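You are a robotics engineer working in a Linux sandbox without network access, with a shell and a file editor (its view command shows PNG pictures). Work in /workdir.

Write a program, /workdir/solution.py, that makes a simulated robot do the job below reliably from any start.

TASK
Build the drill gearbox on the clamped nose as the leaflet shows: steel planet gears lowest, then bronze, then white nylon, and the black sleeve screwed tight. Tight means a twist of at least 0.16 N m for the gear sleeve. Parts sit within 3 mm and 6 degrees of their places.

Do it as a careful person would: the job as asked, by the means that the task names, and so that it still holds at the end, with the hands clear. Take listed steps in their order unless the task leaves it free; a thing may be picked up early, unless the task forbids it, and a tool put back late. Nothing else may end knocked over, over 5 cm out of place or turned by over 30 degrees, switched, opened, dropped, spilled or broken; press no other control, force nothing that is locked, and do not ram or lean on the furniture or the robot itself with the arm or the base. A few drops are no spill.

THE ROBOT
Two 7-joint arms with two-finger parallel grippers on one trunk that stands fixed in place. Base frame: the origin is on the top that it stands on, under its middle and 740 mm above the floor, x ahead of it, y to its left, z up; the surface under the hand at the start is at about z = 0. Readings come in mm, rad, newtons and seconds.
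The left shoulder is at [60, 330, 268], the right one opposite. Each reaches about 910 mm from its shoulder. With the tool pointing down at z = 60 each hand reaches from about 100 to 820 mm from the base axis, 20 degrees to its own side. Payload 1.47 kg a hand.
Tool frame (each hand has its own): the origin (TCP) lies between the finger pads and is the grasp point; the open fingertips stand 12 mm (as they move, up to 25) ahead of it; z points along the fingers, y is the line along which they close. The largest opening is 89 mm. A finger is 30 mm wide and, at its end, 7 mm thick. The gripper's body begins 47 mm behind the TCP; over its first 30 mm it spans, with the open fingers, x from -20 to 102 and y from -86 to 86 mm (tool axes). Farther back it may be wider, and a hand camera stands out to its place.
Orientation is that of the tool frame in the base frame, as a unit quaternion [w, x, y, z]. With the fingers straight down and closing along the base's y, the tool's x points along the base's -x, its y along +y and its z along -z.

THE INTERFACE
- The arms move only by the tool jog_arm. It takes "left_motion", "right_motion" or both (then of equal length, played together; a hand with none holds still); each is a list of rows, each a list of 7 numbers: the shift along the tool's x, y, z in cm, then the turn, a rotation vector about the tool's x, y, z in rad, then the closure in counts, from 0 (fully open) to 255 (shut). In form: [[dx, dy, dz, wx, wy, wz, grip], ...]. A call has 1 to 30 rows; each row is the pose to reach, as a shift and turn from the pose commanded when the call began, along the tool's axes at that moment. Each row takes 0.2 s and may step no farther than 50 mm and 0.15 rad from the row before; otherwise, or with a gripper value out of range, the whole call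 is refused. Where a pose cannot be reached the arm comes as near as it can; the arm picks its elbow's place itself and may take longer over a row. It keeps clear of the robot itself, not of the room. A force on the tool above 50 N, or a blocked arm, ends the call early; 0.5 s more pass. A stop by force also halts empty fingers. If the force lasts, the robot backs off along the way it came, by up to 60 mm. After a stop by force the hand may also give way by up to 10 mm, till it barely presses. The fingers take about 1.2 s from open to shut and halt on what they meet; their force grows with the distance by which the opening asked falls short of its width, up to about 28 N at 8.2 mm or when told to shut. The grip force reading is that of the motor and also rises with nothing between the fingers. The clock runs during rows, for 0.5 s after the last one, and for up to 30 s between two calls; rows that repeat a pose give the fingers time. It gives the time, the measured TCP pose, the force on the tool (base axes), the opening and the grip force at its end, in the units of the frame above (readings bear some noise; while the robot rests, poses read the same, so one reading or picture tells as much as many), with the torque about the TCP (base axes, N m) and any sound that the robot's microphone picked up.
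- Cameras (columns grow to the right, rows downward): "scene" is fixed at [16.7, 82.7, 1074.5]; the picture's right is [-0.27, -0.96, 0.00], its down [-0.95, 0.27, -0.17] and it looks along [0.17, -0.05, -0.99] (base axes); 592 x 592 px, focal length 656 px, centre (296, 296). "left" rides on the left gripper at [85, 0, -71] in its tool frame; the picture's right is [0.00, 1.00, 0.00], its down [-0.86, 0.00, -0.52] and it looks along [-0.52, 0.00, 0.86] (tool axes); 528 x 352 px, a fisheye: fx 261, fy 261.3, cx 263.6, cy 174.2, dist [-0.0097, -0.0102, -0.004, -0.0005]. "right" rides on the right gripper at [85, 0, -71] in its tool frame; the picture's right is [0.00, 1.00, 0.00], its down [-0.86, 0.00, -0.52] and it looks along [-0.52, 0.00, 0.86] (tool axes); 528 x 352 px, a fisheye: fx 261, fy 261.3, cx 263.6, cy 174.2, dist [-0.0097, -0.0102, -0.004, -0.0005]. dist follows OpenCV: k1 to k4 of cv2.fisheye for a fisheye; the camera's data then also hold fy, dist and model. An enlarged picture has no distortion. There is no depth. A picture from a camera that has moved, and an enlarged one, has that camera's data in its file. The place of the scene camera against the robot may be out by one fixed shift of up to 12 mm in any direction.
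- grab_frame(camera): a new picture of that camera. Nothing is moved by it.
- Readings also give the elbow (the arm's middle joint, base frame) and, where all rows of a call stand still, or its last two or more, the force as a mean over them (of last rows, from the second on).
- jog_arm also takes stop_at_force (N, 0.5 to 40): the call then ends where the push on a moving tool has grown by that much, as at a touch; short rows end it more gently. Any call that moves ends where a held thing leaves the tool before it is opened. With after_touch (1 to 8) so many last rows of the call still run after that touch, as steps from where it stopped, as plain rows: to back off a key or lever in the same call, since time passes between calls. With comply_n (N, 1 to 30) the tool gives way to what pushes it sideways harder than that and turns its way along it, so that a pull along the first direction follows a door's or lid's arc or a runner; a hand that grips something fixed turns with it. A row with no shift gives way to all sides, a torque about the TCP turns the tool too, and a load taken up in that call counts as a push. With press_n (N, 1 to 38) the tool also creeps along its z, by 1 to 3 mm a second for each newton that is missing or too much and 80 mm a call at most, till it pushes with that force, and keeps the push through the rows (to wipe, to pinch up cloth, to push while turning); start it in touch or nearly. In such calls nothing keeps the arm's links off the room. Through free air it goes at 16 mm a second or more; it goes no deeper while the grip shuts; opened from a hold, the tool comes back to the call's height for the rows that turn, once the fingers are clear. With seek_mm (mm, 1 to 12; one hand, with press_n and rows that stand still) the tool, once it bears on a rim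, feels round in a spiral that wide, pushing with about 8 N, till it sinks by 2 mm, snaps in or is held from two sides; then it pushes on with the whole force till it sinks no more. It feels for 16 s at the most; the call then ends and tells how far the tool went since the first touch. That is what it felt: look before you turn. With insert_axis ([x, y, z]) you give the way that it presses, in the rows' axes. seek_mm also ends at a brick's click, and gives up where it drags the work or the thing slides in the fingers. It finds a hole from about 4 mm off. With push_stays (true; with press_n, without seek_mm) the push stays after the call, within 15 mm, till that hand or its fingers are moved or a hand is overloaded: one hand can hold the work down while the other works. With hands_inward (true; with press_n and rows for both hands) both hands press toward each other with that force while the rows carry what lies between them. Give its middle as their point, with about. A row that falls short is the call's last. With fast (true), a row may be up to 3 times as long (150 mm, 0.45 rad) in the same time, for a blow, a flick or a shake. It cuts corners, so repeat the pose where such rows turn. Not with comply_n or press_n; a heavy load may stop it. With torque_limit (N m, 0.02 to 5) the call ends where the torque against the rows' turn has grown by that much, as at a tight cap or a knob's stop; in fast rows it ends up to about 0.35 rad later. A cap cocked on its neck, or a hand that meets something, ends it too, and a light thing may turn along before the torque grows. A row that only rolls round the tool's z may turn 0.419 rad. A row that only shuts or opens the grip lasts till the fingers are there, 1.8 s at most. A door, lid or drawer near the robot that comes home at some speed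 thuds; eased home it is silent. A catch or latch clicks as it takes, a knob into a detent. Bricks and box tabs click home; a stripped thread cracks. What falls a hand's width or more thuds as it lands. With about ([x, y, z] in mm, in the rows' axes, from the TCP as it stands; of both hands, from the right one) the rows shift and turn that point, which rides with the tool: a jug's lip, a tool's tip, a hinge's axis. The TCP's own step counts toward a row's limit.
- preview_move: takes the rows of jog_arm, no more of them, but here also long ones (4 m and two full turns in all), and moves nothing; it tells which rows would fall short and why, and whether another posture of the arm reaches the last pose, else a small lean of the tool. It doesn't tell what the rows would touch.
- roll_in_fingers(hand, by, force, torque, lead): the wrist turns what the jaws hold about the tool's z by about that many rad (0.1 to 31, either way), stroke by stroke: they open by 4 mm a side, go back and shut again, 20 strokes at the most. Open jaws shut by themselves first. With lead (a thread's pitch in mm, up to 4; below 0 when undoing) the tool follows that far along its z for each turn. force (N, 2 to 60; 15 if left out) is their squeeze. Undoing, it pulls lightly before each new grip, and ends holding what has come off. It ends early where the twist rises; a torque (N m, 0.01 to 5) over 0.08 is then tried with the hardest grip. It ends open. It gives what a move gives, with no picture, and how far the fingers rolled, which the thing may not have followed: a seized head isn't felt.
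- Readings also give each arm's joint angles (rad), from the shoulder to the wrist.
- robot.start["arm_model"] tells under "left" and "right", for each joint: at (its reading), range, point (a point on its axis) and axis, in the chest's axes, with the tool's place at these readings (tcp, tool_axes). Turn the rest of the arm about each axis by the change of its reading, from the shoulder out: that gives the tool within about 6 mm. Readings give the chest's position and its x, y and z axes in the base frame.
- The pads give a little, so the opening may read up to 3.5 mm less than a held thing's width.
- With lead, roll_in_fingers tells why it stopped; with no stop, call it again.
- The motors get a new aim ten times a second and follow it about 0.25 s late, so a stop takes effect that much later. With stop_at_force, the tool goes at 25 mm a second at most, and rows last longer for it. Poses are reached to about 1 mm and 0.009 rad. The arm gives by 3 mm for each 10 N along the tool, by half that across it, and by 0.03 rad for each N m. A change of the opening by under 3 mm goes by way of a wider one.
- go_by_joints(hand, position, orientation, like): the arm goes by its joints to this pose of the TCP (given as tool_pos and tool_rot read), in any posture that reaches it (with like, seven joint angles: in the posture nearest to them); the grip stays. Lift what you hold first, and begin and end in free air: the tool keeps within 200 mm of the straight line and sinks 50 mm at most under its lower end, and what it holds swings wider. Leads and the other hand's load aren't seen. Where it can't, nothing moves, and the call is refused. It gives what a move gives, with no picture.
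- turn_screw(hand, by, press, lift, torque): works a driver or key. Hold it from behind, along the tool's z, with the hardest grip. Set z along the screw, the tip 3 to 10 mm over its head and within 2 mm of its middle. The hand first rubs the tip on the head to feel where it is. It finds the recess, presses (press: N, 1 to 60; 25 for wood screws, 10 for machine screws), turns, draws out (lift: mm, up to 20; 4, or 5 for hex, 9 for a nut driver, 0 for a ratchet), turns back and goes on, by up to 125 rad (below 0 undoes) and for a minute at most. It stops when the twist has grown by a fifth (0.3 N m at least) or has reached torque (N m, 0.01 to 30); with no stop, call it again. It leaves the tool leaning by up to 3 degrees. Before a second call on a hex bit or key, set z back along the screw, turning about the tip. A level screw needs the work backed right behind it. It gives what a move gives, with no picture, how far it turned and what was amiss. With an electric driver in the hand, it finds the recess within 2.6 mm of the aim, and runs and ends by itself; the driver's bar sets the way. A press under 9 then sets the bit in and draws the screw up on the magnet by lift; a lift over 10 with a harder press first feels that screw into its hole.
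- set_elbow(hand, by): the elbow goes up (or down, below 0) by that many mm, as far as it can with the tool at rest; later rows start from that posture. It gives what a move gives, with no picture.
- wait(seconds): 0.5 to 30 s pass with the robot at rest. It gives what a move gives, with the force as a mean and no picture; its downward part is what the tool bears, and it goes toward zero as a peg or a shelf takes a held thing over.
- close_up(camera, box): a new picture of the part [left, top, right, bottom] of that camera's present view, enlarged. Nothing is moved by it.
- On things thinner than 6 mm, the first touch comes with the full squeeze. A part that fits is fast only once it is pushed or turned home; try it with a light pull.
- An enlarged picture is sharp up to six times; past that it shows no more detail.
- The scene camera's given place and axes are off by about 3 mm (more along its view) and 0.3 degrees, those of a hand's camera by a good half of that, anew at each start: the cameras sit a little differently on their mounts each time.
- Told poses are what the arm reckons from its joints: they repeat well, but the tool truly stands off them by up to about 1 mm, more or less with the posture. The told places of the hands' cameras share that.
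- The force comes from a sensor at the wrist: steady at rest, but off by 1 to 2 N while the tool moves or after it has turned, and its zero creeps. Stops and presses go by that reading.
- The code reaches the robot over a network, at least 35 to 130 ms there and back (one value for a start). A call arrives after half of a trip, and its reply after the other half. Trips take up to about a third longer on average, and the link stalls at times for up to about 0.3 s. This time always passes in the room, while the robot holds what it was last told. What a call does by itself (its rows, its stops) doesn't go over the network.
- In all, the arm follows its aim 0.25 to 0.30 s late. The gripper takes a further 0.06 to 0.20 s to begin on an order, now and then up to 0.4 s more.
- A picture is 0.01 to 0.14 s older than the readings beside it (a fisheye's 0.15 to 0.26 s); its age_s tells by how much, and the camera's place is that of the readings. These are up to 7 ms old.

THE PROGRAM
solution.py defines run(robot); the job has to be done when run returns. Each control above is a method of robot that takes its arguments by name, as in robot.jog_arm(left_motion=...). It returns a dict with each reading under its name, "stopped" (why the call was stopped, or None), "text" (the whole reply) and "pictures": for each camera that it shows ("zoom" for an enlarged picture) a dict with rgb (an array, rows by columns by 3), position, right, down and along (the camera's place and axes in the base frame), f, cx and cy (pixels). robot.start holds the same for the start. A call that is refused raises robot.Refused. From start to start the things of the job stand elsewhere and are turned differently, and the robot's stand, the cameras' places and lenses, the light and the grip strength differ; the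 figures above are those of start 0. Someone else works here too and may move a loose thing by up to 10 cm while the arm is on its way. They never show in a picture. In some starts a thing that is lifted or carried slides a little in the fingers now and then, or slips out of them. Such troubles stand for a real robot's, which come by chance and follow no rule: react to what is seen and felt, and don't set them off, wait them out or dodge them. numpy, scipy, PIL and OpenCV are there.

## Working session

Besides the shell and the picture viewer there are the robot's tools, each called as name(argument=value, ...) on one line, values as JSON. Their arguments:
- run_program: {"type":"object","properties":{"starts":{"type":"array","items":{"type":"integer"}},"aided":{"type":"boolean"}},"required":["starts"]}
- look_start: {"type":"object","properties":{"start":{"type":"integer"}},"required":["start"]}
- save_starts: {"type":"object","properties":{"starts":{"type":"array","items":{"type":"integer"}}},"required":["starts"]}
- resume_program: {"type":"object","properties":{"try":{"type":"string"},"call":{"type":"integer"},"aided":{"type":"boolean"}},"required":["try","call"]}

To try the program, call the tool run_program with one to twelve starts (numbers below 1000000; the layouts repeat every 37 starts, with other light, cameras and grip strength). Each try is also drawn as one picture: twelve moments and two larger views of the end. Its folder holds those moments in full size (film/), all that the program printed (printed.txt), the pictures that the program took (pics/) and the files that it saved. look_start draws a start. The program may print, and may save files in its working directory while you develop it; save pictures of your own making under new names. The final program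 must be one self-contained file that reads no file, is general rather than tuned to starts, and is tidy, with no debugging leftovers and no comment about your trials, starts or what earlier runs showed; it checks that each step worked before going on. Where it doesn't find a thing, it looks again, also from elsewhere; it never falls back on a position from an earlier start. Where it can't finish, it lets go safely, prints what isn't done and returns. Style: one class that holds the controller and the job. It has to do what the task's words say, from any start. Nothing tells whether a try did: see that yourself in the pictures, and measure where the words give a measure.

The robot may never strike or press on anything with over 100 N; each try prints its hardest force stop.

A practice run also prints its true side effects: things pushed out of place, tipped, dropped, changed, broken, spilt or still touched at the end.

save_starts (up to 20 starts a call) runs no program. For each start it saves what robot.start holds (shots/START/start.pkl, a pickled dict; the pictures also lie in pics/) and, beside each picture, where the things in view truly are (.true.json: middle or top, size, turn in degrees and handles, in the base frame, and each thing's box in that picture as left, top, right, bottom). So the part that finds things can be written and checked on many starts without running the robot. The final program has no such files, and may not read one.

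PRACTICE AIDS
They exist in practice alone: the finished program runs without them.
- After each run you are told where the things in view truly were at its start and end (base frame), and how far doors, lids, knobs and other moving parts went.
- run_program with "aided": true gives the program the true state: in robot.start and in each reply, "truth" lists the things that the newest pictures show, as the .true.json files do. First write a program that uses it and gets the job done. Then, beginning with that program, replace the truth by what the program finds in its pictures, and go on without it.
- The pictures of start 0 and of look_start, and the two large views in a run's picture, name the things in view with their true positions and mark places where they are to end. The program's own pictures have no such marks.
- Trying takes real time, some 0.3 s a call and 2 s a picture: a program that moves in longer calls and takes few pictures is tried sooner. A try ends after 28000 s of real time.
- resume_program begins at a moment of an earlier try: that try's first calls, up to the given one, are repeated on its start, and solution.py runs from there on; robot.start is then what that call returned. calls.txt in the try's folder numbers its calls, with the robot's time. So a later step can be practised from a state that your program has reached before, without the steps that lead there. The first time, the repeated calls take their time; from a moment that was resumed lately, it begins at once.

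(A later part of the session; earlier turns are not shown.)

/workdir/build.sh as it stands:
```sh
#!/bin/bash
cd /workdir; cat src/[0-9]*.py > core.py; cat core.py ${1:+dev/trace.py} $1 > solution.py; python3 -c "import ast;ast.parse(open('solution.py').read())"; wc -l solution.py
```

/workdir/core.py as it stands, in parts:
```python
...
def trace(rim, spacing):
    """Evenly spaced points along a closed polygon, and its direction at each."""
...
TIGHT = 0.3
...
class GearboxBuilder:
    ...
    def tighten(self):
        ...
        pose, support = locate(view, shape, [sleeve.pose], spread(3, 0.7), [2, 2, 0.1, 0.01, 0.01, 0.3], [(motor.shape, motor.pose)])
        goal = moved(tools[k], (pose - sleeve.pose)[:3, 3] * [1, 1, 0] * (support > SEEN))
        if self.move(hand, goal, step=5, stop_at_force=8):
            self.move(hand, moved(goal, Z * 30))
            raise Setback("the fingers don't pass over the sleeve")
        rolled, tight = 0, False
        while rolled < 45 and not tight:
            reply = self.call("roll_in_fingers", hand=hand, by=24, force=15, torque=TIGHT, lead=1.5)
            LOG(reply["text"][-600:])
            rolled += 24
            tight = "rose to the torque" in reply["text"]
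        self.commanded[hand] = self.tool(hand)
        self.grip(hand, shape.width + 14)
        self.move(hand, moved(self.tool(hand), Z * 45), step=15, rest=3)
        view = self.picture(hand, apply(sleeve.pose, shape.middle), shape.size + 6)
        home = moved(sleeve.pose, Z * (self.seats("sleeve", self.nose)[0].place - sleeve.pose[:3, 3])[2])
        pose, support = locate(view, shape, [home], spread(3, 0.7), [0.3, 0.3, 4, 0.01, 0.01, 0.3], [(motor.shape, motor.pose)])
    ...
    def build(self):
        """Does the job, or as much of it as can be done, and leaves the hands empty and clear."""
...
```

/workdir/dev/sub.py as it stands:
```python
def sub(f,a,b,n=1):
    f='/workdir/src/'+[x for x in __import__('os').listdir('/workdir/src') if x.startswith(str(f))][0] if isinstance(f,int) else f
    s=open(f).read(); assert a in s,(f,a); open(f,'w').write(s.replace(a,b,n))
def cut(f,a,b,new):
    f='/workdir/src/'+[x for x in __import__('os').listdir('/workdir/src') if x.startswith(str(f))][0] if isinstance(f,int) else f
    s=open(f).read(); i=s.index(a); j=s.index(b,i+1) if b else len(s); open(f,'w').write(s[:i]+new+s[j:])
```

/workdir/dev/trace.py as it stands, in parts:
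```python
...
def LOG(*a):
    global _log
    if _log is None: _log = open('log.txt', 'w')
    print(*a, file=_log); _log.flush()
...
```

View /workdir/runs/030_start8/film.png

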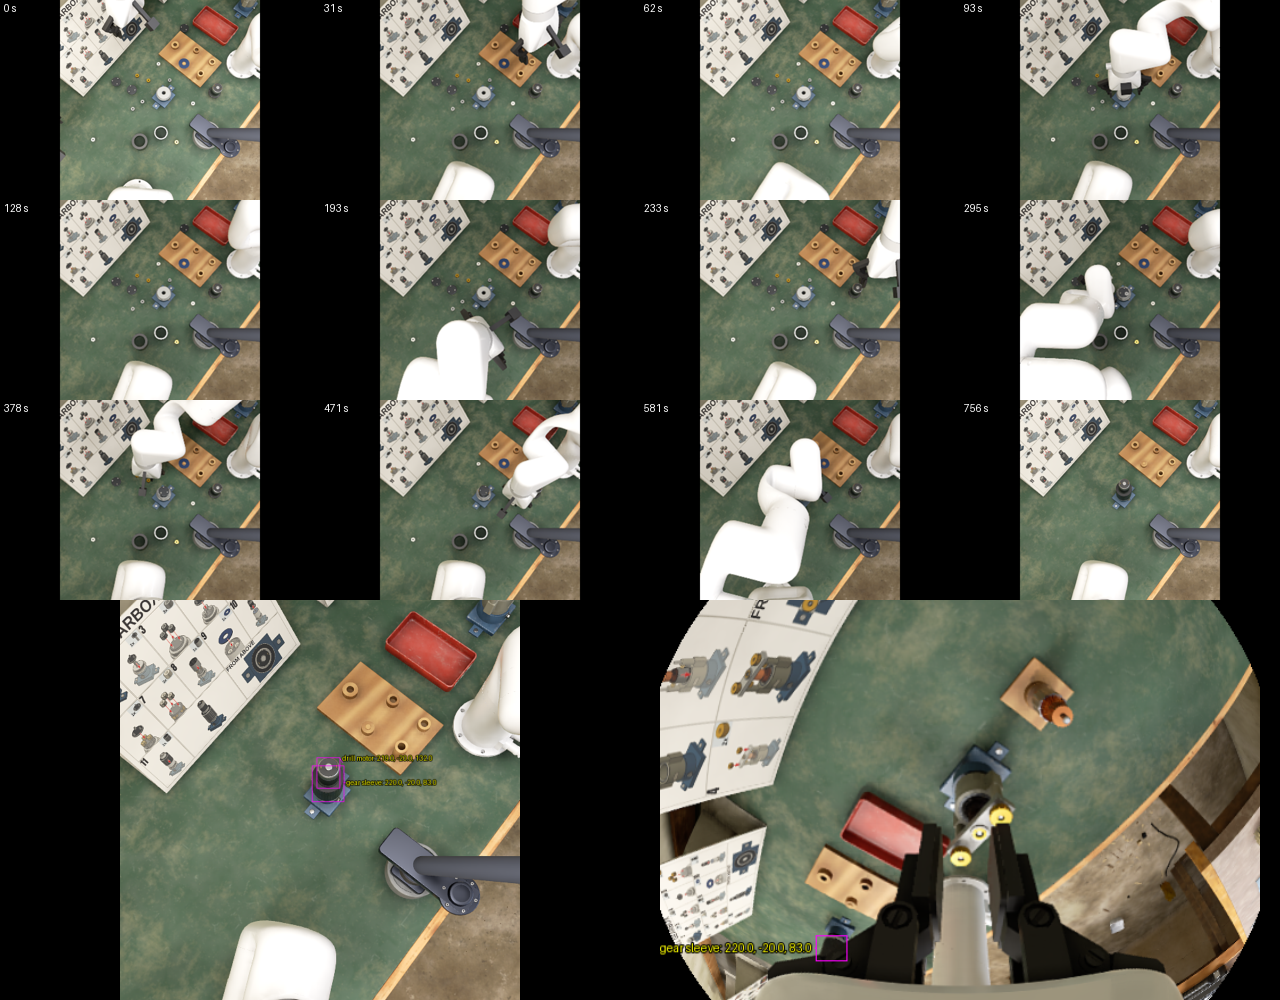

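```bash
cd /workdir && grep -v '^  #' runs/030_start8/log.txt | cut -c1-220
```

```text
FOUND block [238.9 -175.4 0.0|tilt 0.0 yaw -2]  []
FOUND sleeve [174.3 171.6 0.1|tilt 0.2 yaw 3] (0.9347849044613188, 0.85, 52) []
FOUND ring [135.9 97.7 0.1|tilt 0.2 yaw 4] (0.9143250075091929, 0.85, 52) []
FOUND washer [239.4 -175.3 27.1|tilt 0.3 yaw 0] (0.9759615384615384, 0.85, 42) []
FOUND gear [280.7 91.8 0.0|tilt 0.1 yaw 4] (0.9205426417439969, 0.85, 46) [[-0.68, -0.33, 0.08], [-0.58, -0.3, 0.09]]
FOUND gear [270.4 45.7 0.0|tilt 0.2 yaw 16] (0.9190472962257844, 0.85, 46) [[-0.64, -0.62, 0.15]]
FOUND gear [243.3 -90.2 0.0|tilt 0.2 yaw 4] (0.9141846306967948, 0.85, 42) [[-0.63, -1.05, 0.15], [-0.68, -0.49, 0.32]]
FOUND gear [322.3 275.3 0.0|tilt 0.4 yaw 14] (0.8978587756938815, 0.85, 56) [[-0.39, 0.56, 0.17]]
FOUND gear [113.6 -72.3 0.0|tilt 0.3 yaw 12] (0.8830341429231644, 0.85, 44) [[-0.55, 1.1, 0.16]]
FOUND gear [71.5 84.4 0.1|tilt 0.5 yaw 16] (0.8652827666518892, 0.85, 54) [[0.22, 0.69, 0.31], [0.28, 0.46, 0.23]]
FOUND spindle [325.0 39.8 0.2|tilt 1.7 yaw 86] (0.7772593394118888, 0.75, 46) []
FOUND carrier [404.0 49.2 0.2|tilt 1.9 yaw 35] (0.8473957513316287, 0.75, 46) []
FOUND carrier [339.0 -308.2 0.2|tilt 2.4 yaw 42] (0.7780215079846337, 0.75, 38) []
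FOUND gear [322.3 -116.5 0.0|tilt 0.4 yaw 8] (0.8344649062229931, 0.75, 42) [[-0.54, 0.87, 0.14]]
MISSING ['motor', 'gear'] total 138 mount {'left': array([ 0.07, -0.99,  2.49]), 'right': array([ 0.06, -3.01, -2.92])} offset {'left': array([-0.21,  0.31,  0.  ]), 'right': array([ 0.21, -0.31,  0.  ])}
FOUND motor [75.0 -159.8 0.0|tilt 0.1 yaw -2] (0.8603672541028996, 0.85, 84) []
FOUND gear [308.3 -35.7 0.0|tilt 0.2 yaw 8] (0.859883489919288, 0.85, 88) [[0.13, 1.06, 0.16]]
FOUND gear [356.7 -22.9 0.0|tilt 0.1 yaw 1] (0.8590525023762936, 0.85, 88) [[0.18, 1.25, 0.21]]
MISSING [] total 217 mount {'left': array([ 0.07, -0.99,  2.49]), 'right': array([ 0.06, -3.01, -2.92])} offset {'left': array([-0.21,  0.31,  0.  ]), 'right': array([ 0.21, -0.31,  0.  ])}
DUMP s00 94
STEP ('spindle', None)
plan spindle [325.0 39.8 0.2|tilt 1.7 yaw 86] 0.4s ('left', 'cost 0.37', '[324.4 41.5 60.4|tilt 1.7 yaw 15]', 47.0)
refit spindle [325.0 39.8 0.2|tilt 1.7 yaw 86] -> [325.0 41.2 0.1|tilt 0.2 yaw 86] 0.75
plan spindle [325.0 41.2 0.1|tilt 0.2 yaw 86] 0.4s ('left', 'cost 0.25', '[325.0 41.5 60.4|tilt 0.2 yaw 15]', 47.0)
held spindle [1.0 0.2 59.5|tilt 179.5 yaw -71] 0.91
sight nose [219.6 -21.6 -0.0|tilt 0.1 yaw -1] 0.94
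insert spindle release 6.214285714285714 height 6.74 [1.0 0.2 59.5|tilt 179.5 yaw -71]
VERIFY spindle [219.3 -21.7 22.7|tilt 0.6 yaw 62] seat [219.6 -21.6 22.6|tilt 0.0 yaw 0] off 0.06 0.84
took 23 total 240 clock 267 {'jog_arm': 163, 'close_up': 38}
DUMP s01 107
STEP ('gear', 'steel')
plan gear [243.3 -90.2 0.0|tilt 0.2 yaw 4] 0.4s ('left', 'cost 0.29', '[243.4 -90.2 28.6|tilt 0.2 yaw -45]', 23.0)
refit gear [243.3 -90.2 0.0|tilt 0.2 yaw 4] -> [243.5 -90.1 0.0|tilt 0.1 yaw 4] 0.94
plan gear [243.5 -90.1 0.0|tilt 0.1 yaw 4] 0.4s ('left', 'cost 0.26', '[243.5 -90.1 28.6|tilt 0.1 yaw -45]', 23.0)
held gear [0.6 0.2 27.9|tilt 179.1 yaw -50] 0.77
sight spindle [219.8 -21.5 22.8|tilt 0.2 yaw 63] 0.72
insert gear release 2.5 height 2.11 [0.6 0.2 27.9|tilt 179.1 yaw -50]
VERIFY gear [205.9 -21.9 67.0|tilt 0.2 yaw 11] seat [206.7 -22.1 67.0|tilt 0.0 yaw 0] off 0.77 0.96
took 21 total 261 clock 286 {'jog_arm': 179, 'close_up': 40}
DUMP s02 120
STEP ('gear', 'steel')
plan gear [270.4 45.7 0.0|tilt 0.2 yaw 16] 2.2s ('left', 'cost 0.39', '[264.5 45.7 28.6|tilt 0.2 yaw 0]', 23.0)
refit gear [270.4 45.7 0.0|tilt 0.2 yaw 16] -> [271.0 45.9 0.1|tilt 0.1 yaw 16] 0.97
plan gear [271.0 45.9 0.1|tilt 0.1 yaw 16] 2.2s ('left', 'cost 0.40', '[265.0 45.9 28.7|tilt 0.1 yaw -0]', 23.0)
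held gear [6.4 -0.3 28.8|tilt 179.7 yaw -16] 0.84
sight spindle [219.6 -21.4 22.7|tilt 0.1 yaw -177] 0.68
insert gear release 2.5 height 2.31 [6.4 -0.3 28.8|tilt 179.7 yaw -16]
VERIFY gear [224.8 -9.0 67.0|tilt 0.1 yaw 13] seat [225.5 -9.7 67.0|tilt 0.0 yaw 0] off 0.95 0.96
took 24 total 285 clock 309 {'jog_arm': 196, 'close_up': 42}
DUMP s03 133
STEP ('gear', 'steel')
plan gear [280.7 91.8 0.0|tilt 0.1 yaw 4] 6.0s ('right', 'cost 0.76', '[277.7 86.6 28.6|tilt 0.1 yaw 60]', 23.0)
refit gear [280.7 91.8 0.0|tilt 0.1 yaw 4] -> [280.7 91.4 0.1|tilt 0.1 yaw 4] 0.96
plan gear [280.7 91.4 0.1|tilt 0.1 yaw 4] 1.4s ('right', 'cost 0.36', '[276.5 87.2 28.7|tilt 0.1 yaw 45]', 23.0)
held gear [5.6 -1.4 28.3|tilt 179.7 yaw 41] 0.82
sight spindle [219.8 -21.7 22.6|tilt 0.1 yaw 89] 0.50
insert gear release 2.5 height 7.92 [5.6 -1.4 28.3|tilt 179.7 yaw 41]
held gear [5.7 -1.6 28.0|tilt 175.8 yaw 41] 0.79
sight spindle [219.4 -21.4 22.7|tilt 0.1 yaw -174] 0.52
insert gear release 2.5 height 2.20 [5.7 -1.6 28.0|tilt 175.8 yaw 41]
VERIFY gear [227.1 -32.4 67.0|tilt 0.3 yaw 10] seat [227.0 -32.1 67.0|tilt 0.0 yaw 0] off 0.27 0.95
took 43 total 328 clock 352 {'jog_arm': 228, 'close_up': 46}
DUMP s04 151
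STEP ('carrier', None)
plan carrier [339.0 -308.2 0.2|tilt 2.4 yaw 42] 0.4s ('right', 'cost 0.31', '[337.7 -307.9 31.8|tilt 2.4 yaw 90]', 47.0)
refit carrier [339.0 -308.2 0.2|tilt 2.4 yaw 42] -> [338.3 -308.2 0.2|tilt 0.4 yaw 158] 0.54
plan carrier [338.3 -308.2 0.2|tilt 0.4 yaw 158] 0.4s ('right', 'cost 0.22', '[338.2 -308.0 31.8|tilt 0.4 yaw 90]', 47.0)
held carrier [-0.1 -0.9 29.9|tilt 178.9 yaw -69] 0.72
sight spindle [219.6 -21.8 22.7|tilt 0.2 yaw 93] 0.47
insert carrier release 1.0 height 1.52 [-0.1 -0.9 29.9|tilt 178.9 yaw -69]
VERIFY carrier [219.8 -22.3 67.1|tilt 2.3 yaw 73] seat [219.6 -21.8 67.0|tilt 0.0 yaw 0] off 0.35 0.57
took 21 total 350 clock 373 {'jog_arm': 245, 'close_up': 48}
DUMP s05 164
STEP ('gear', 'bronze')
plan gear [71.5 84.4 0.1|tilt 0.5 yaw 16] 1.5s ('right', 'cost 1.07', '[71.3 96.1 28.6|tilt 0.5 yaw 90]', 23.0)
SETBACK there is no free way for the hand
plan gear [308.3 -35.7 0.0|tilt 0.2 yaw 8] 0.2s ('right', 'cost 0.17', '[308.4 -35.7 28.6|tilt 0.2 yaw 120]', 23.0)
refit gear [308.3 -35.7 0.0|tilt 0.2 yaw 8] -> [308.5 -36.4 0.0|tilt 0.1 yaw 8] 0.94
plan gear [308.5 -36.4 0.0|tilt 0.1 yaw 8] 0.2s ('right', 'cost 0.19', '[308.5 -36.3 28.6|tilt 0.1 yaw 120]', 23.0)
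held gear [-0.6 -1.1 28.1|tilt 179.3 yaw 113] 0.88
sight carrier [219.6 -22.1 67.1|tilt 0.1 yaw 76] 0.64
insert gear release 2.5 height 2.28 [-0.6 -1.1 28.1|tilt 179.3 yaw 113]
VERIFY gear [228.8 -30.9 79.9|tilt 0.4 yaw 14] seat [229.0 -31.3 79.9|tilt 0.0 yaw 0] off 0.47 0.95
took 27 total 376 clock 392 {'jog_arm': 265, 'close_up': 50}
DUMP s06 177
STEP ('gear', 'bronze')
plan gear [356.7 -22.9 0.0|tilt 0.1 yaw 1] 1.7s ('right', 'cost 0.37', '[359.7 -28.1 28.6|tilt 0.1 yaw 120]', 23.0)
refit gear [356.7 -22.9 0.0|tilt 0.1 yaw 1] -> [356.7 -23.5 0.0|tilt 0.1 yaw 1] 0.94
plan gear [356.7 -23.5 0.0|tilt 0.1 yaw 1] 1.6s ('right', 'cost 0.39', '[359.7 -28.7 28.6|tilt 0.1 yaw 120]', 23.0)
held gear [6.1 1.1 28.3|tilt 179.3 yaw 119] 0.83
sight carrier [218.9 -21.1 67.2|tilt 0.3 yaw 76] 0.70
insert gear release 2.5 height 2.67 [6.1 1.1 28.3|tilt 179.3 yaw 119]
VERIFY gear [206.0 -25.0 79.9|tilt 0.5 yaw 14] seat [206.3 -24.7 79.9|tilt 0.0 yaw 0] off 0.34 0.93
took 26 total 402 clock 415 {'jog_arm': 285, 'close_up': 53}
DUMP s07 190
STEP ('gear', 'bronze')
plan gear [71.5 84.4 0.1|tilt 0.5 yaw 16] 4.2s ('right', 'cost 1.33', '[67.4 80.7 30.9|tilt 15.1 yaw 45]', 23.0)
refit gear [71.5 84.4 0.1|tilt 0.5 yaw 16] -> [70.2 85.2 0.1|tilt 0.2 yaw 16] 0.96
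plan gear [70.2 85.2 0.1|tilt 0.2 yaw 16] 4.1s ('right', 'cost 1.25', '[66.4 81.4 30.9|tilt 15.2 yaw 45]', 23.0)
held gear [16.0 0.1 28.4|tilt 165.8 yaw 31] 0.88
sight carrier [219.6 -21.3 67.1|tilt 0.2 yaw 166] 0.67
insert gear release 2.5 height 2.56 [16.0 0.1 28.4|tilt 165.8 yaw 31]
VERIFY gear [228.9 -13.4 79.9|tilt 0.2 yaw 12] seat [228.8 -11.9 79.9|tilt 0.0 yaw 0] off 1.47 0.95
took 37 total 438 clock 445 {'jog_arm': 309, 'close_up': 55}
DUMP s08 203
STEP ('carrier', None)
plan carrier [404.0 49.2 0.2|tilt 1.9 yaw 35] 0.2s ('right', 'cost 0.16', '[403.6 50.1 31.8|tilt 1.9 yaw -60]', 47.0)
refit carrier [404.0 49.2 0.2|tilt 1.9 yaw 35] -> [403.4 49.5 -0.1|tilt 0.3 yaw 34] 0.71
plan carrier [403.4 49.5 -0.1|tilt 0.3 yaw 34] 0.2s ('right', 'cost 0.15', '[403.3 49.6 31.5|tilt 0.3 yaw -75]', 47.0)
held carrier [0.2 0.4 31.4|tilt 179.5 yaw -109] 0.75
sight carrier [218.7 -20.7 67.0|tilt 0.0 yaw 71] 0.76
insert carrier release 1.0 height 1.34 [0.2 0.4 31.4|tilt 179.5 yaw -109]
VERIFY carrier [218.2 -21.3 79.9|tilt 0.4 yaw 45] seat [218.7 -20.7 79.9|tilt 0.0 yaw 0] off 0.78 0.62
took 21 total 459 clock 464 {'jog_arm': 327, 'close_up': 58}
DUMP s09 216
STEP ('gear', 'nylon')
plan gear [113.6 -72.3 0.0|tilt 0.3 yaw 12] 0.2s ('right', 'cost 0.48', '[113.4 -72.3 28.6|tilt 0.3 yaw 90]', 23.0)
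refit gear [113.6 -72.3 0.0|tilt 0.3 yaw 12] -> [113.3 -72.7 0.1|tilt 0.1 yaw 12] 0.96
plan gear [113.3 -72.7 0.1|tilt 0.1 yaw 12] 0.2s ('right', 'cost 0.19', '[113.3 -72.6 28.6|tilt 0.1 yaw 90]', 23.0)
held gear [0.1 -0.6 27.8|tilt 179.5 yaw 79] 0.79
sight carrier [218.3 -21.0 80.0|tilt 0.1 yaw 45] 0.57
insert gear release 2.5 height 2.60 [0.1 -0.6 27.8|tilt 179.5 yaw 79]
VERIFY gear [221.3 -33.5 92.8|tilt 0.4 yaw 5] seat [221.6 -33.7 92.8|tilt 0.0 yaw 0] off 0.42 0.95
took 22 total 482 clock 486 {'jog_arm': 345, 'close_up': 60}
DUMP s10 229
STEP ('gear', 'nylon')
plan gear [322.3 275.3 0.0|tilt 0.4 yaw 14] 2.5s ('right', 'cost 0.32', '[325.1 270.2 28.7|tilt 0.4 yaw 120]', 23.0)
refit gear [322.3 275.3 0.0|tilt 0.4 yaw 14] -> [320.1 275.2 0.1|tilt 0.1 yaw 14] 0.93
plan gear [320.1 275.2 0.1|tilt 0.1 yaw 14] 2.5s ('right', 'cost 0.32', '[323.1 270.0 28.7|tilt 0.1 yaw 120]', 23.0)
held gear [6.9 0.6 29.4|tilt 179.5 yaw 107] 0.74
sight carrier [218.2 -19.8 80.0|tilt 0.2 yaw 46] 0.75
insert gear release 2.5 height 2.94 [6.9 0.6 29.4|tilt 179.5 yaw 107]
VERIFY gear [205.4 -16.8 92.8|tilt 0.4 yaw 1] seat [205.5 -16.5 92.8|tilt 0.0 yaw 0] off 0.36 0.95
took 31 total 513 clock 512 {'jog_arm': 369, 'close_up': 62}
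DUMP s11 242
STEP ('gear', 'nylon')
plan gear [322.3 -116.5 0.0|tilt 0.4 yaw 8] 6.5s ('left', 'cost 0.76', '[319.2 -111.2 28.6|tilt 0.4 yaw -60]', 23.0)
refit gear [322.3 -116.5 0.0|tilt 0.4 yaw 8] -> [322.0 -116.1 0.1|tilt 0.0 yaw 8] 0.96
plan gear [322.0 -116.1 0.1|tilt 0.0 yaw 8] 1.8s ('left', 'cost 0.34', '[317.8 -111.8 28.7|tilt 0.0 yaw -45]', 23.0)
held gear [7.2 0.1 28.0|tilt 179.6 yaw -53] 0.59
sight carrier [218.2 -20.9 80.0|tilt 0.3 yaw 68] 0.51
insert gear release 2.5 height 8.37 [7.2 0.1 28.0|tilt 179.6 yaw -53]
held gear [6.8 -0.1 27.9|tilt 179.5 yaw -53] 0.72
sight carrier [218.2 -20.6 80.1|tilt 0.2 yaw 165] 0.58
insert gear release 2.5 height 6.42 [6.8 -0.1 27.9|tilt 179.5 yaw -53]
held gear [7.4 0.0 27.8|tilt 179.4 yaw -53] 0.65
sight carrier [218.6 -22.3 80.1|tilt 0.3 yaw 45] 0.51
insert gear release 2.5 height 2.85 [7.4 0.0 27.8|tilt 179.4 yaw -53]
VERIFY gear [227.7 -12.1 92.8|tilt 0.1 yaw 4] seat [227.8 -13.0 92.8|tilt 0.0 yaw 0] off 0.84 0.93
took 60 total 574 clock 560 {'jog_arm': 416, 'close_up': 66}
DUMP s12 265
STEP ('ring', None)
plan ring [135.9 97.7 0.1|tilt 0.2 yaw 4] 0.2s ('left', 'cost 0.24', '[136.1 97.6 46.0|tilt 0.2 yaw -165]', 58.0)
refit ring [135.9 97.7 0.1|tilt 0.2 yaw 4] -> [134.9 99.1 0.2|tilt 0.2 yaw 5] 0.77
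plan ring [134.9 99.1 0.2|tilt 0.2 yaw 5] 0.2s ('left', 'cost 0.21', '[135.1 99.1 46.1|tilt 0.2 yaw 180]', 58.0)
held ring [-0.0 -0.0 45.0|tilt 179.7 yaw 176] 0.73
sight nose [219.6 -21.3 -0.0|tilt 0.0 yaw -0] 0.90
insert ring release -2.0 height 0.86 [-0.0 -0.0 45.0|tilt 179.7 yaw 176]
VERIFY ring [219.2 -21.1 62.2|tilt 0.3 yaw -1] seat [219.6 -21.3 62.0|tilt 0.0 yaw 0] off 0.36 0.79
took 35 total 609 clock 581 {'jog_arm': 447, 'close_up': 69}
DUMP s13 278
STEP ('washer', None)
plan washer [239.4 -175.3 27.1|tilt 0.3 yaw 0] 1.5s ('left', 'cost 0.36', '[239.5 -175.4 48.4|tilt 0.3 yaw 165]', 53.0)
refit washer [239.4 -175.3 27.1|tilt 0.3 yaw 0] -> [238.3 -174.9 26.9|tilt 0.7 yaw -2] 0.91
plan washer [238.3 -174.9 26.9|tilt 0.7 yaw -2] 1.4s ('left', 'cost 0.35', '[238.6 -174.9 48.2|tilt 0.7 yaw 165]', 53.0)
held washer [-0.2 0.1 22.4|tilt 179.5 yaw 166] 0.84
sight ring [219.3 -21.4 62.2|tilt 0.3 yaw -3] 0.60
insert washer release 5.214285714285714 height 6.08 [-0.2 0.1 22.4|tilt 179.5 yaw 166]
VERIFY washer [219.5 -21.3 103.2|tilt 2.0 yaw 0] seat [219.3 -21.4 103.2|tilt 0.0 yaw 0] off 0.32 0.92
took 24 total 633 clock 600 {'jog_arm': 465, 'close_up': 71}
DUMP s14 291
STEP ('motor', None)
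plan motor [75.0 -159.8 0.0|tilt 0.1 yaw -2] 0.4s ('left', 'cost 0.51', '[73.4 -156.8 62.9|tilt 15.0 yaw 120]', 47.0)
refit motor [75.0 -159.8 0.0|tilt 0.1 yaw -2] -> [74.4 -159.8 0.0|tilt 0.1 yaw -0] 0.87
plan motor [74.4 -159.8 0.0|tilt 0.1 yaw -0] 0.3s ('left', 'cost 0.45', '[72.7 -156.8 62.9|tilt 15.0 yaw 120]', 47.0)
held motor [13.2 0.3 61.3|tilt 163.9 yaw 122] 0.85
sight ring [219.5 -21.0 62.1|tilt 0.1 yaw -3] 0.85
insert motor release -2.0 height 0.20 [13.2 0.3 61.3|tilt 163.9 yaw 122]
VERIFY motor [218.8 -20.7 95.0|tilt 0.2 yaw 1] seat [219.5 -21.0 95.0|tilt 0.0 yaw 0] off 0.85 0.90
took 42 total 675 clock 623 {'jog_arm': 504, 'close_up': 74}
DUMP s15 304
STEP ('sleeve', None)
plan sleeve [174.3 171.6 0.1|tilt 0.2 yaw 3] 0.6s ('left', 'cost 0.54', '[175.6 167.0 71.1|tilt 15.2 yaw -75]', 66.5)
refit sleeve [174.3 171.6 0.1|tilt 0.2 yaw 3] -> [174.0 172.8 0.3|tilt 0.1 yaw 1] 0.94
plan sleeve [174.0 172.8 0.3|tilt 0.1 yaw 1] 0.5s ('left', 'cost 0.52', '[175.3 168.2 71.2|tilt 15.1 yaw -75]', 66.5)
held sleeve [13.3 0.0 69.4|tilt 165.3 yaw -74] 0.71
sight nose [218.8 -22.2 -0.0|tilt 0.1 yaw -1] 0.95
insert sleeve release 2.0 height 5.40 [13.3 0.0 69.4|tilt 165.3 yaw -74]
VERIFY sleeve [219.4 -21.7 59.0|tilt 0.2 yaw 0] seat [218.8 -22.2 59.0|tilt 0.0 yaw 0] off 0.73 0.90
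took 45 total 720 clock 654 {'jog_arm': 545, 'close_up': 76}
DUMP s16 318
STEP ()
.0
left_joint angles: [0.805, -0.126, 0.337, 2.482, 0.063, 0.794, -2.662]
left_elbow: [56.0, 308.9, 565.0]
right_tool_pos: [287.6, -648.6, 326.7]
right_tool_rot: [-0.002, 0.891, -0.455, -0.003]
right_wrist_force: [-0.6, 0.9, -0.4]
right_mean force: [-0.34, 0.83, -0.42]
right_wrist_torque: [-0.14, -0.08, 0.0]
right_gripper_width: 19.6
right_finger_force: 0.1
right_joint angles: [0.511, -0.798, -0.998, 2.007, -0.642, 1.63, 0.588]
right_elbow: [-84.0, -460.9, 493.1]
chest position: [0.1, -0.2, 268.1]
chest axes: [[1.0, 0.0, 0.0], [0.0, 1.0, 0.0], [0.0, 0.0, 1.0]]
fingers rolled: 17.628
strokes: 7
.801, -1.121]
left_elbow: [52.9, 306.0, 565.0]
right_tool_pos: [287.5, -648.6, 326.7]
right_tool_rot: [-0.002, 0.891, -0.455, -0.003]
right_wrist_force: [-0.4, 1.0, -0.5]
right_mean force: [-0.53, 0.72, -0.36]
right_wrist_torque: [-0.14, -0.04, 0.0]
right_gripper_width: 19.6
right_finger_force: 0.1
right_joint angles: [0.511, -0.798, -0.998, 2.007, -0.642, 1.63, 0.588]
right_elbow: [-84.0, -460.9, 493.1]
chest position: [0.1, -0.2, 268.1]
chest axes: [[1.0, 0.0, 0.0], [0.0, 1.0, 0.0], [0.0, 0.0, 1.0]]
fingers rolled: 1.466
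strokes: 3
stopped: the twist at the wrist rose to the torque asked for
TIGHT True [219.3 -21.4 54.1|tilt 0.2 yaw 1] 0.82
took 100 total 820 clock 748 {'jog_arm': 549, 'close_up': 77, 'roll_in_fingers': 94}
```

```bash
cd /workdir
for d in runs/027_* runs/029_*; do echo $d $(ls -l --time-style=+%T $d/pics | awk 'NR>1{print $6}' | sort | sed -n '1p;$p' | tr '\n' ' '); done; cat runs/030_start8/calls.txt | head -5; grep '^  #' runs/030_start8/log.txt | awk '{print $1,$2,$3,$4,$5}' | head -100 | tr '\n' ';'; nproc; free -g
```

```text
runs/027_start13 00:00:00 00:00:00
runs/027_start14 00:00:00 00:00:00
runs/027_start17 00:00:00 00:00:00
runs/027_start2 00:00:00 00:00:00
runs/027_start20 00:00:00 00:00:00
runs/027_start26 00:00:00 00:00:00
runs/027_start27 00:00:00 00:00:00
runs/027_start28 00:00:00 00:00:00
runs/027_start3 00:00:00 00:00:00
runs/027_start9 00:00:00 00:00:00
runs/029_start13 00:00:00 00:00:00
runs/029_start17 00:00:00 00:00:00
runs/029_start3 00:00:00 00:00:00
1 6.7 s jog_arm
2 9.1 s jog_arm
3 15.7 s jog_arm
4 18.1 s jog_arm
5 21.2 s jog_arm
#1 jog_ l n30 3.1s;#2 jog_ l n9 1.4s;#3 jog_ r n30 2.9s;#4 jog_ r n9 1.3s;#5 jog_ r n12 1.4s;#7 jog_ r n13 1.5s;#9 jog_ r n30 3.1s;#10 jog_ r n3 0.8s;#12 jog_ r n11 1.6s;#14 jog_ r n30 3.7s;#15 jog_ l n30 3.4s;#16 jog_ l n9 1.8s;#18 jog_ l n12 1.7s;#20 jog_ l n21 2.8s;#22 jog_ l n13 1.6s;#24 jog_ l n24 4.0s;#26 jog_ l n22 2.5s;#28 jog_ l n20 3.0s;#30 jog_ l n28 4.7s;#31 jog_ r n26 3.9s;#33 jog_ r n19 3.3s;#35 jog_ r n19 3.1s;#37 jog_ r n11 2.8s;#39 jog_ r n15 2.7s;#41 jog_ r n8 1.5s;#43 jog_ r n11 1.9s;#45 jog_ r n11 2.1s;#47 jog_ r n6 1.4s;#49 jog_ r n30 6.6s;#50 jog_ r n9 2.6s;#51 jog_ l n24 4.0s;#53 jog_ l n6 1.4s;#55 jog_ l n11 1.9s;#57 jog_ l n15 10.9s;#58 jog_ r n15 2.2s;#60 jog_ r n9 1.6s;#62 jog_ r n26 2.8s;#64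 jog_ r n17 2.3s;#65 jog_ l n21 2.3s;#67 jog_ l n13 2.5s;#69 jog_ l n15 2.8s;#71 jog_ l n18 2.3s;#73 jog_ l n11 3.4s;#74 jog_ r n30 4.9s;#75 jog_ r n2 0.8s;#77 jog_ r n8 1.4s;#79 jog_ r n15 2.2s;#81 jog_ r n9 1.4s;#83 jog_ r n10 1.9s;#85 jog_ r n7 1.3s;#87 jog_ r n7 1.2s;#89 jog_ r n11 1.9s;#91 jog_ r n30 4.6s;#92 jog_ r n2 0.7s;#93 jog_ l n14 2.5s;#95 jog_ l n14 4.2s;#97 jog_ l n2 1.3s;#98 jog_ l n6 1.3s;#99 jog_ l n1 1.1s;#100 jog_ l n6 1.6s;#101 jog_ l n9 2.4s;#103 jog_ l n3 1.5s;#104 jog_ l n14 3.1s;#105 jog_ l n1 1.4s;#106 jog_ l n7 1.2s;#108 jog_ l n10 2.1s;#110 jog_ l n2 0.8s;#111 jog_ l n4 1.1s;#112 jog_ l n1 1.5s;#113 jog_ l n5 1.7s;#114 jog_ l n12 4.6s;#116 jog_ l n3 1.2s;#117 jog_ l n7 2.0s;#118 jog_ l n1 0.8s;#119 jog_ l n6 1.2s;#121 jog_ l n7 2.1s;#123 jog_ l n2 2.2s;#124 jog_ l n4 0.8s;#125 jog_ l n1 1.2s;#126 jog_ l n5 1.4s;#127 jog_ l n23 4.4s;#129 jog_ l n3 1.1s;#130 jog_ l n7 1.6s;#131 jog_ l n1 1.1s;#132 jog_ l n6 0.9s;#134 jog_ l n30 6.3s;#135 jog_ r n30 4.1s;#137 jog_ r n4 1.9s;#138 jog_ r n4 0.9s;#139 jog_ r n1 1.3s;#140 jog_ r n5 1.6s;#141 jog_ r n18 4.0s;#143 jog_ r n3 1.3s;#144 jog_ r n7 2.6s;#145 jog_ r n5 1.7s;#147 jog_ r n3 1.1s;#148 jog_ r n7 2.6s;#149 jog_ r n1 1.0s;#150 jog_ r n6 1.2s;#152 jog_ r n12 2.4s;2
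               total        used        free      shared  buff/cache   available
Mem:               3           0           3           0           0           3
Swap:              0           0           0
```

```bash
cd /workdir && cat > dev/rep.sh <<'E'
#!/bin/bash
# rep.sh RUN : one-line-per-event digest
for d in /workdir/runs/$1*; do echo "== $d"; grep -v '^  #' $d/log.txt | grep -E "${2:-WALL|MISSING|SETBACK|NOT SEATED|TIGHT|STEP|Error}" | cut -c1-${3:-150}; tail -5 $d/printed.txt | cut -c1-250; done
E
chmod +x dev/rep.sh; PYTHONPATH=dev python3 - <<'E'
from sub import *
sub('/workdir/dev/trace.py',"_log = open('log.txt', 'w')","_log = open('log.txt', 'w'); print('WALL', _time.strftime('%T'), file=_log)")
sub(9,'LOG(reply["text"][-600:])','LOG(reply["text"].split("chest axes")[1].split("\\n")[1:])')
E
./build.sh dev/full.py
```

```text
1637 solution.py
```

run_program(starts=[7,2,26,3])

```text
start 7: the program crashed; ended at 313 s after 137 calls; force stops 0; side effects: gb carrier1 is still touched; picture: runs/031_start7/film.png
truly, at the start (base frame, mm): output spindle middle [201.0, 162.0, 14.0], turned -136.0 degrees; steel planet gear middle [187.0, 201.0, 5.0], turned -174.0 degrees; steel planet gear middle [191.0, 149.0, 5.0], turned 150.0 degrees; steel planet gear middle [345.0, 226.0, 5.0], turned 161.0 degrees; planet carrier middle [92.0, -52.0, 11.0], turned 149.0 degrees; bronze planet gear middle [266.0, 426.0, 5.0], turned 161.0 degrees; bronze planet gear middle [276.0, 116.0, 5.0], turned 91.0 degrees; bronze planet gear middle [379.0, 176.0, 5.0], turned 64.0 degrees; planet carrier middle [417.0, -99.0, 11.0], turned -15.0 degrees; nylon planet gear middle [301.0, 81.0, 5.0], turned 19.0 degrees; nylon planet gear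 middle [281.0, 44.0, 5.0], turned -10.0 degrees; nylon planet gear middle [393.0, 102.0, 5.0], turned 2.0 degrees; ring gear middle [185.0, 403.0, 22.0], turned -104.0 degrees; thrust washer middle [264.0, -71.0, 27.0], turned 86.0 degrees; drill motor middle [388.0, -18.0, 38.0], turned -149.0 degrees; gear sleeve middle [33.0, 156.0, 29.0], turned 48.0 degrees
truly, at the end (base frame, mm): output spindle middle [220.0, 80.0, 49.0], turned -3.0 degrees; steel planet gear middle [214.0, 92.0, 72.0], turned 105.0 degrees; steel planet gear middle [233.0, 80.0, 72.0], turned 10.0 degrees; steel planet gear middle [212.0, 69.0, 72.0], turned 174.0 degrees; planet carrier middle [103.0, -51.0, 67.0], turned 147.0 degrees; bronze planet gear middle [266.0, 426.0, 5.0], turned 161.0 degrees; bronze planet gear middle [276.0, 116.0, 5.0], turned 91.0 degrees; bronze planet gear middle [379.0, 176.0, 5.0], turned 64.0 degrees; planet carrier middle [417.0, -99.0, 11.0], turned -15.0 degrees; nylon planet gear middle [301.0, 81.0, 5.0], turned 19.0 degrees; nylon planet gear middle [281.0, 44.0, 5.0], turned -10.0 degrees; nylon planet gear middle [393.0, 102.0, 5.0], turned 2.0 degrees; ring gear middle [185.0, 403.0, 22.0], turned -104.0 degrees; thrust washer middle [264.0, -71.0, 27.0], turned 86.0 degrees; drill motor middle [388.0, -18.0, 38.0], turned -149.0 degrees; gear sleeve middle [33.0, 156.0, 29.0], turned 48.0 degrees
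Trying again: there is no free way for the hand.
Trying again: there is no free way for the hand.
Trying again: there is no free way for the hand.
Trying again: there is no free way for the hand.
Trying again: there is no free way for the hand.
Trying again: there is no free way for the hand.
Trying again: there is no free way for the hand.
Trying again: there is no free way for the hand.
Trying again: there is no free way for the hand.
Trying again: there is no free way for the hand.
Trying again: there is no free way for the hand.
Trying again: there is no free way for the hand.
Not done (too many tries failed): carrier, bronze gear, bronze gear, bronze gear, carrier, nylon gear, nylon gear, nylon gear, ring, washer, motor, sleeve, tightening the sleeve.
Traceback (most recent call last):
  File "solution.py", line 1572, in run
    GearboxBuilder(robot).build()
    ~~~~~~~~~~~~~~~~~~~~~~~~~~~^^
  File "solution.py", line 1566, in build
    self.recover()
    ~~~~~~~~~~~~^^
  File "solution.py", line 1502, in recover
    self.put_down(hand, self.spots(thing, (0, tilt_of(thing.pose))))
    ~~~~~~~~~~~~~^^^^^^^^^^^^^^^^^^^^^^^^^^^^^^^^^^^^^^^^^^^^^^^^^^^
  File "solution.py", line 1418, in put_down
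    self.travel(hand, moved(way.tool, Z * way.target.hover))
    ~~~~~~~~~~~^^^^^^^^^^^^^^^^^^^^^^^^^^^^^^^^^^^^^^^^^^^^^
  File "solution.py", line 795, in travel
    self.go(hand, goal, width)
    ~~~~~~~^^^^^^^^^^^^^^^^^^^
  File "solution.py", line 774, in go
    raise Setback("there is no free way for the hand")
RuntimeError: there is no free way for the hand

start 2: the program ran to its end; ended at 1026 s after 389 calls; force stops 0; side effects: none; picture: runs/031_start2/film.png
truly, at the start (base frame, mm): output spindle middle [371.0, 11.0, 27.0], turned -79.0 degrees; steel planet gear middle [19.0, -222.0, 5.0], turned 167.0 degrees; steel planet gear middle [117.0, 20.0, 5.0], turned -42.0 degrees; steel planet gear middle [220.0, 2.0, 5.0], turned -111.0 degrees; planet carrier middle [298.0, -68.0, 11.0], turned -137.0 degrees; bronze planet gear middle [399.0, 151.0, 5.0], turned 177.0 degrees; bronze planet gear middle [134.0, -70.0, 5.0], turned -85.0 degrees; bronze planet gear middle [366.0, -64.0, 5.0], turned -112.0 degrees; planet carrier middle [382.0, -383.0, 11.0], turned 157.0 degrees; nylon planet gear middle [281.0, -120.0, 5.0], turned 1.0 degrees; nylon planet gear middle [133.0, -103.0, 5.0], turned -92.0 degrees; nylon planet gear middle [347.0, -120.0, 5.0], turned 156.0 degrees; ring gear middle [123.0, -179.0, 22.0], turned -166.0 degrees; thrust washer middle [264.0, -275.0, 27.0], turned 84.0 degrees; drill motor middle [139.0, -440.0, 21.0], turned -18.0 degrees; gear sleeve middle [283.0, 33.0, 29.0], turned 32.0 degrees
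truly, at the end (base frame, mm): output spindle middle [220.0, -120.0, 49.0], turned -73.0 degrees; steel planet gear middle [207.0, -117.0, 71.0], turned -56.0 degrees; steel planet gear middle [224.0, -133.0, 71.0], turned 174.0 degrees; planet carrier middle [220.0, -120.0, 78.0], turned -135.0 degrees; bronze planet gear middle [216.0, -107.0, 84.0], turned -72.0 degrees; bronze planet gear middle [232.0, -124.0, 84.0], turned -19.0 degrees; bronze planet gear middle [210.0, -130.0, 84.0], turned -108.0 degrees; planet carrier middle [218.0, -120.0, 91.0], turned -134.0 degrees; nylon planet gear middle [209.0, -129.0, 97.0], turned -6.0 degrees; nylon planet gear middle [147.0, -89.0, 7.0], turned 122.0 degrees; nylon planet gear middle [215.0, -107.0, 97.0], turned 124.0 degrees; ring gear middle [123.0, -179.0, 22.0], turned -166.0 degrees; thrust washer middle [264.0, -275.0, 27.0], turned 84.0 degrees; drill motor middle [139.0, -440.0, 21.0], turned -18.0 degrees; gear sleeve middle [343.0, 4.0, 29.0], turned 28.0 degrees; thumb nut middle [200.0, -624.0, 139.0], turned -90.0 degrees
Trying again: there is no free way for the hand.
Trying again: there is no free way for the hand.
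Trying again: there is no free way for the hand.
Trying again: the hand was stopped on its way (stopped in row 7 (right hand): the held thing left the tool; the commanded pose is now the measured one).
Trying again: the fingers didn't close on the gear.
Trying again: there is no free way for the hand.
Trying again: the gear looks different each time.
Trying again: the fingers didn't close on the gear.
Trying again: the fingers didn't close on the gear.
Trying again: there is no free way for the hand.
Trying again: there is no free way for the hand.
Trying again: the gear isn't where it was.
Trying again: the fingers didn't close on the gear.
Trying again: the fingers didn't close on the gear.
Not done (too many tries failed): nylon gear, ring, washer, motor, sleeve, tightening the sleeve.

start 26: the program crashed; ended at 382 s after 140 calls; force stops 0; side effects: gb steel1 is still touched; picture: runs/031_start26/film.png
truly, at the start (base frame, mm): output spindle middle [315.0, 35.0, 27.0], turned 161.0 degrees; steel planet gear middle [79.0, 16.0, 5.0], turned 168.0 degrees; steel planet gear middle [185.0, 167.0, 5.0], turned -64.0 degrees; steel planet gear middle [361.0, 99.0, 5.0], turned 2.0 degrees; planet carrier middle [228.0, -131.0, 11.0], turned 71.0 degrees; bronze planet gear middle [38.0, 135.0, 5.0], turned -66.0 degrees; bronze planet gear middle [157.0, -101.0, 5.0], turned 175.0 degrees; bronze planet gear middle [292.0, -17.0, 5.0], turned -33.0 degrees; planet carrier middle [177.0, -272.0, 11.0], turned 177.0 degrees; nylon planet gear middle [297.0, 54.0, 5.0], turned 66.0 degrees; nylon planet gear middle [234.0, 81.0, 5.0], turned -51.0 degrees; nylon planet gear middle [333.0, -37.0, 5.0], turned -148.0 degrees; ring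 gear middle [152.0, 24.0, 22.0], turned 12.0 degrees; thrust washer middle [313.0, -182.0, 27.0], turned 94.0 degrees; drill motor middle [367.0, -50.0, 38.0], turned 119.0 degrees; gear sleeve middle [252.0, 281.0, 29.0], turned 109.0 degrees
truly, at the end (base frame, mm): output spindle middle [220.0, -20.0, 49.0], turned 57.0 degrees; steel planet gear middle [107.0, 24.0, 43.0], turned 168.0 degrees; steel planet gear middle [185.0, 167.0, 5.0], turned -64.0 degrees; steel planet gear middle [361.0, 99.0, 5.0], turned 2.0 degrees; planet carrier middle [228.0, -131.0, 11.0], turned 71.0 degrees; bronze planet gear middle [38.0, 135.0, 5.0], turned -66.0 degrees; bronze planet gear middle [157.0, -101.0, 5.0], turned 175.0 degrees; bronze planet gear middle [292.0, -17.0, 5.0], turned -33.0 degrees; planet carrier middle [177.0, -272.0, 11.0], turned 177.0 degrees; nylon planet gear middle [295.0, 117.0, 5.0], turned -151.0 degrees; nylon planet gear middle [234.0, 81.0, 5.0], turned -51.0 degrees; nylon planet gear middle [333.0, -37.0, 5.0], turned -148.0 degrees; ring gear middle [152.0, 24.0, 22.0], turned 12.0 degrees; thrust washer middle [313.0, -182.0, 27.0], turned 94.0 degrees; drill motor middle [367.0, -50.0, 38.0], turned 119.0 degrees; gear sleeve middle [252.0, 281.0, 29.0], turned 109.0 degrees
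Trying again: the spindle slipped out.
Trying again: there is no free way for the hand.
Trying again: there is no free way for the hand.
Trying again: there is no free way for the hand.
Trying again: there is no free way for the hand.
Trying again: there is no free way for the hand.
Trying again: there is no free way for the hand.
Trying again: there is no free way for the hand.
Trying again: there is no free way for the hand.
Trying again: there is no free way for the hand.
Trying again: there is no free way for the hand.
Not done (too many tries failed): steel gear, steel gear, steel gear, carrier, bronze gear, bronze gear, bronze gear, carrier, nylon gear, nylon gear, nylon gear, ring, washer, motor, sleeve, tightening the sleeve.
Traceback (most recent call last):
  File "solution.py", line 1572, in run
    GearboxBuilder(robot).build()
    ~~~~~~~~~~~~~~~~~~~~~~~~~~~^^
  File "solution.py", line 1566, in build
    self.recover()
    ~~~~~~~~~~~~^^
  File "solution.py", line 1502, in recover
    self.put_down(hand, self.spots(thing, (0, tilt_of(thing.pose))))
    ~~~~~~~~~~~~~^^^^^^^^^^^^^^^^^^^^^^^^^^^^^^^^^^^^^^^^^^^^^^^^^^^
  File "solution.py", line 1418, in put_down
    self.travel(hand, moved(way.tool, Z * way.target.hover))
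    ~~~~~~~~~~~^^^^^^^^^^^^^^^^^^^^^^^^^^^^^^^^^^^^^^^^^^^^^
  File "solution.py", line 795, in travel
    self.go(hand, goal, width)
    ~~~~~~~^^^^^^^^^^^^^^^^^^^
  File "solution.py", line 774, in go
    raise Setback("there is no free way for the hand")
RuntimeError: there is no free way for the hand

start 3: the program ran to its end; ended at 372 s after 146 calls; force stops 0; side effects: none; picture: runs/031_start3/film.png
truly, at the start (base frame, mm): output spindle middle [406.0, 104.0, 36.0], turned -33.0 degrees; steel planet gear middle [277.0, 119.0, 5.0], turned -65.0 degrees; steel planet gear middle [406.0, 107.0, 5.0], turned -46.0 degrees; steel planet gear middle [14.0, 160.0, 5.0], turned 46.0 degrees; planet carrier middle [127.0, -22.0, 11.0], turned -64.0 degrees; bronze planet gear middle [356.0, 73.0, 5.0], turned 155.0 degrees; bronze planet gear middle [137.0, 239.0, 5.0], turned 174.0 degrees; bronze planet gear middle [195.0, 362.0, 5.0], turned 28.0 degrees; planet carrier middle [102.0, 113.0, 11.0], turned -65.0 degrees; nylon planet gear middle [128.0, 172.0, 5.0], turned -35.0 degrees; nylon planet gear middle [179.0, 183.0, 5.0], turned -41.0 degrees; nylon planet gear middle [341.0, 278.0, 5.0], turned 98.0 degrees; ring gear middle [312.0, 198.0, 22.0], turned 143.0 degrees; thrust washer middle [263.0, -88.0, 27.0], turned 90.0 degrees; drill motor middle [288.0, 17.0, 38.0], turned -80.0 degrees; gear sleeve middle [281.0, 441.0, 29.0], turned 101.0 degrees
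truly, at the end (base frame, mm): output spindle middle [220.0, 80.0, 49.0], turned -67.0 degrees; steel planet gear middle [206.0, 82.0, 72.0], turned -101.0 degrees; steel planet gear middle [225.0, 68.0, 72.0], turned 84.0 degrees; steel planet gear middle [14.0, 160.0, 5.0], turned 46.0 degrees; planet carrier middle [127.0, -22.0, 11.0], turned -64.0 degrees; bronze planet gear middle [356.0, 73.0, 5.0], turned 155.0 degrees; bronze planet gear middle [137.0, 239.0, 5.0], turned 174.0 degrees; bronze planet gear middle [195.0, 362.0, 5.0], turned 28.0 degrees; planet carrier middle [102.0, 113.0, 11.0], turned -65.0 degrees; nylon planet gear middle [128.0, 172.0, 5.0], turned -35.0 degrees; nylon planet gear middle [179.0, 183.0, 5.0], turned -41.0 degrees; nylon planet gear middle [341.0, 278.0, 5.0], turned 98.0 degrees; ring gear middle [312.0, 198.0, 22.0], turned 143.0 degrees; thrust washer middle [263.0, -88.0, 27.0], turned 90.0 degrees; drill motor middle [288.0, 17.0, 38.0], turned -80.0 degrees; gear sleeve middle [281.0, 441.0, 29.0], turned 101.0 degrees
Trying again: there is no free way for the hand.
Trying again: there is no free way for the hand.
Trying again: there is no free way for the hand.
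Trying again: there is no free way for the hand.
Trying again: there is no free way for the hand.
Trying again: there is no free way for the hand.
Trying again: there is no free way for the hand.
Trying again: there is no free way for the hand.
Trying again: there is no free way for the hand.
Trying again: there is no free way for the hand.
Trying again: there is no free way for the hand.
Not done (too many tries failed): steel gear, carrier, bronze gear, bronze gear, bronze gear, carrier, nylon gear, nylon gear, nylon gear, ring, washer, motor, sleeve, tightening the sleeve.
```

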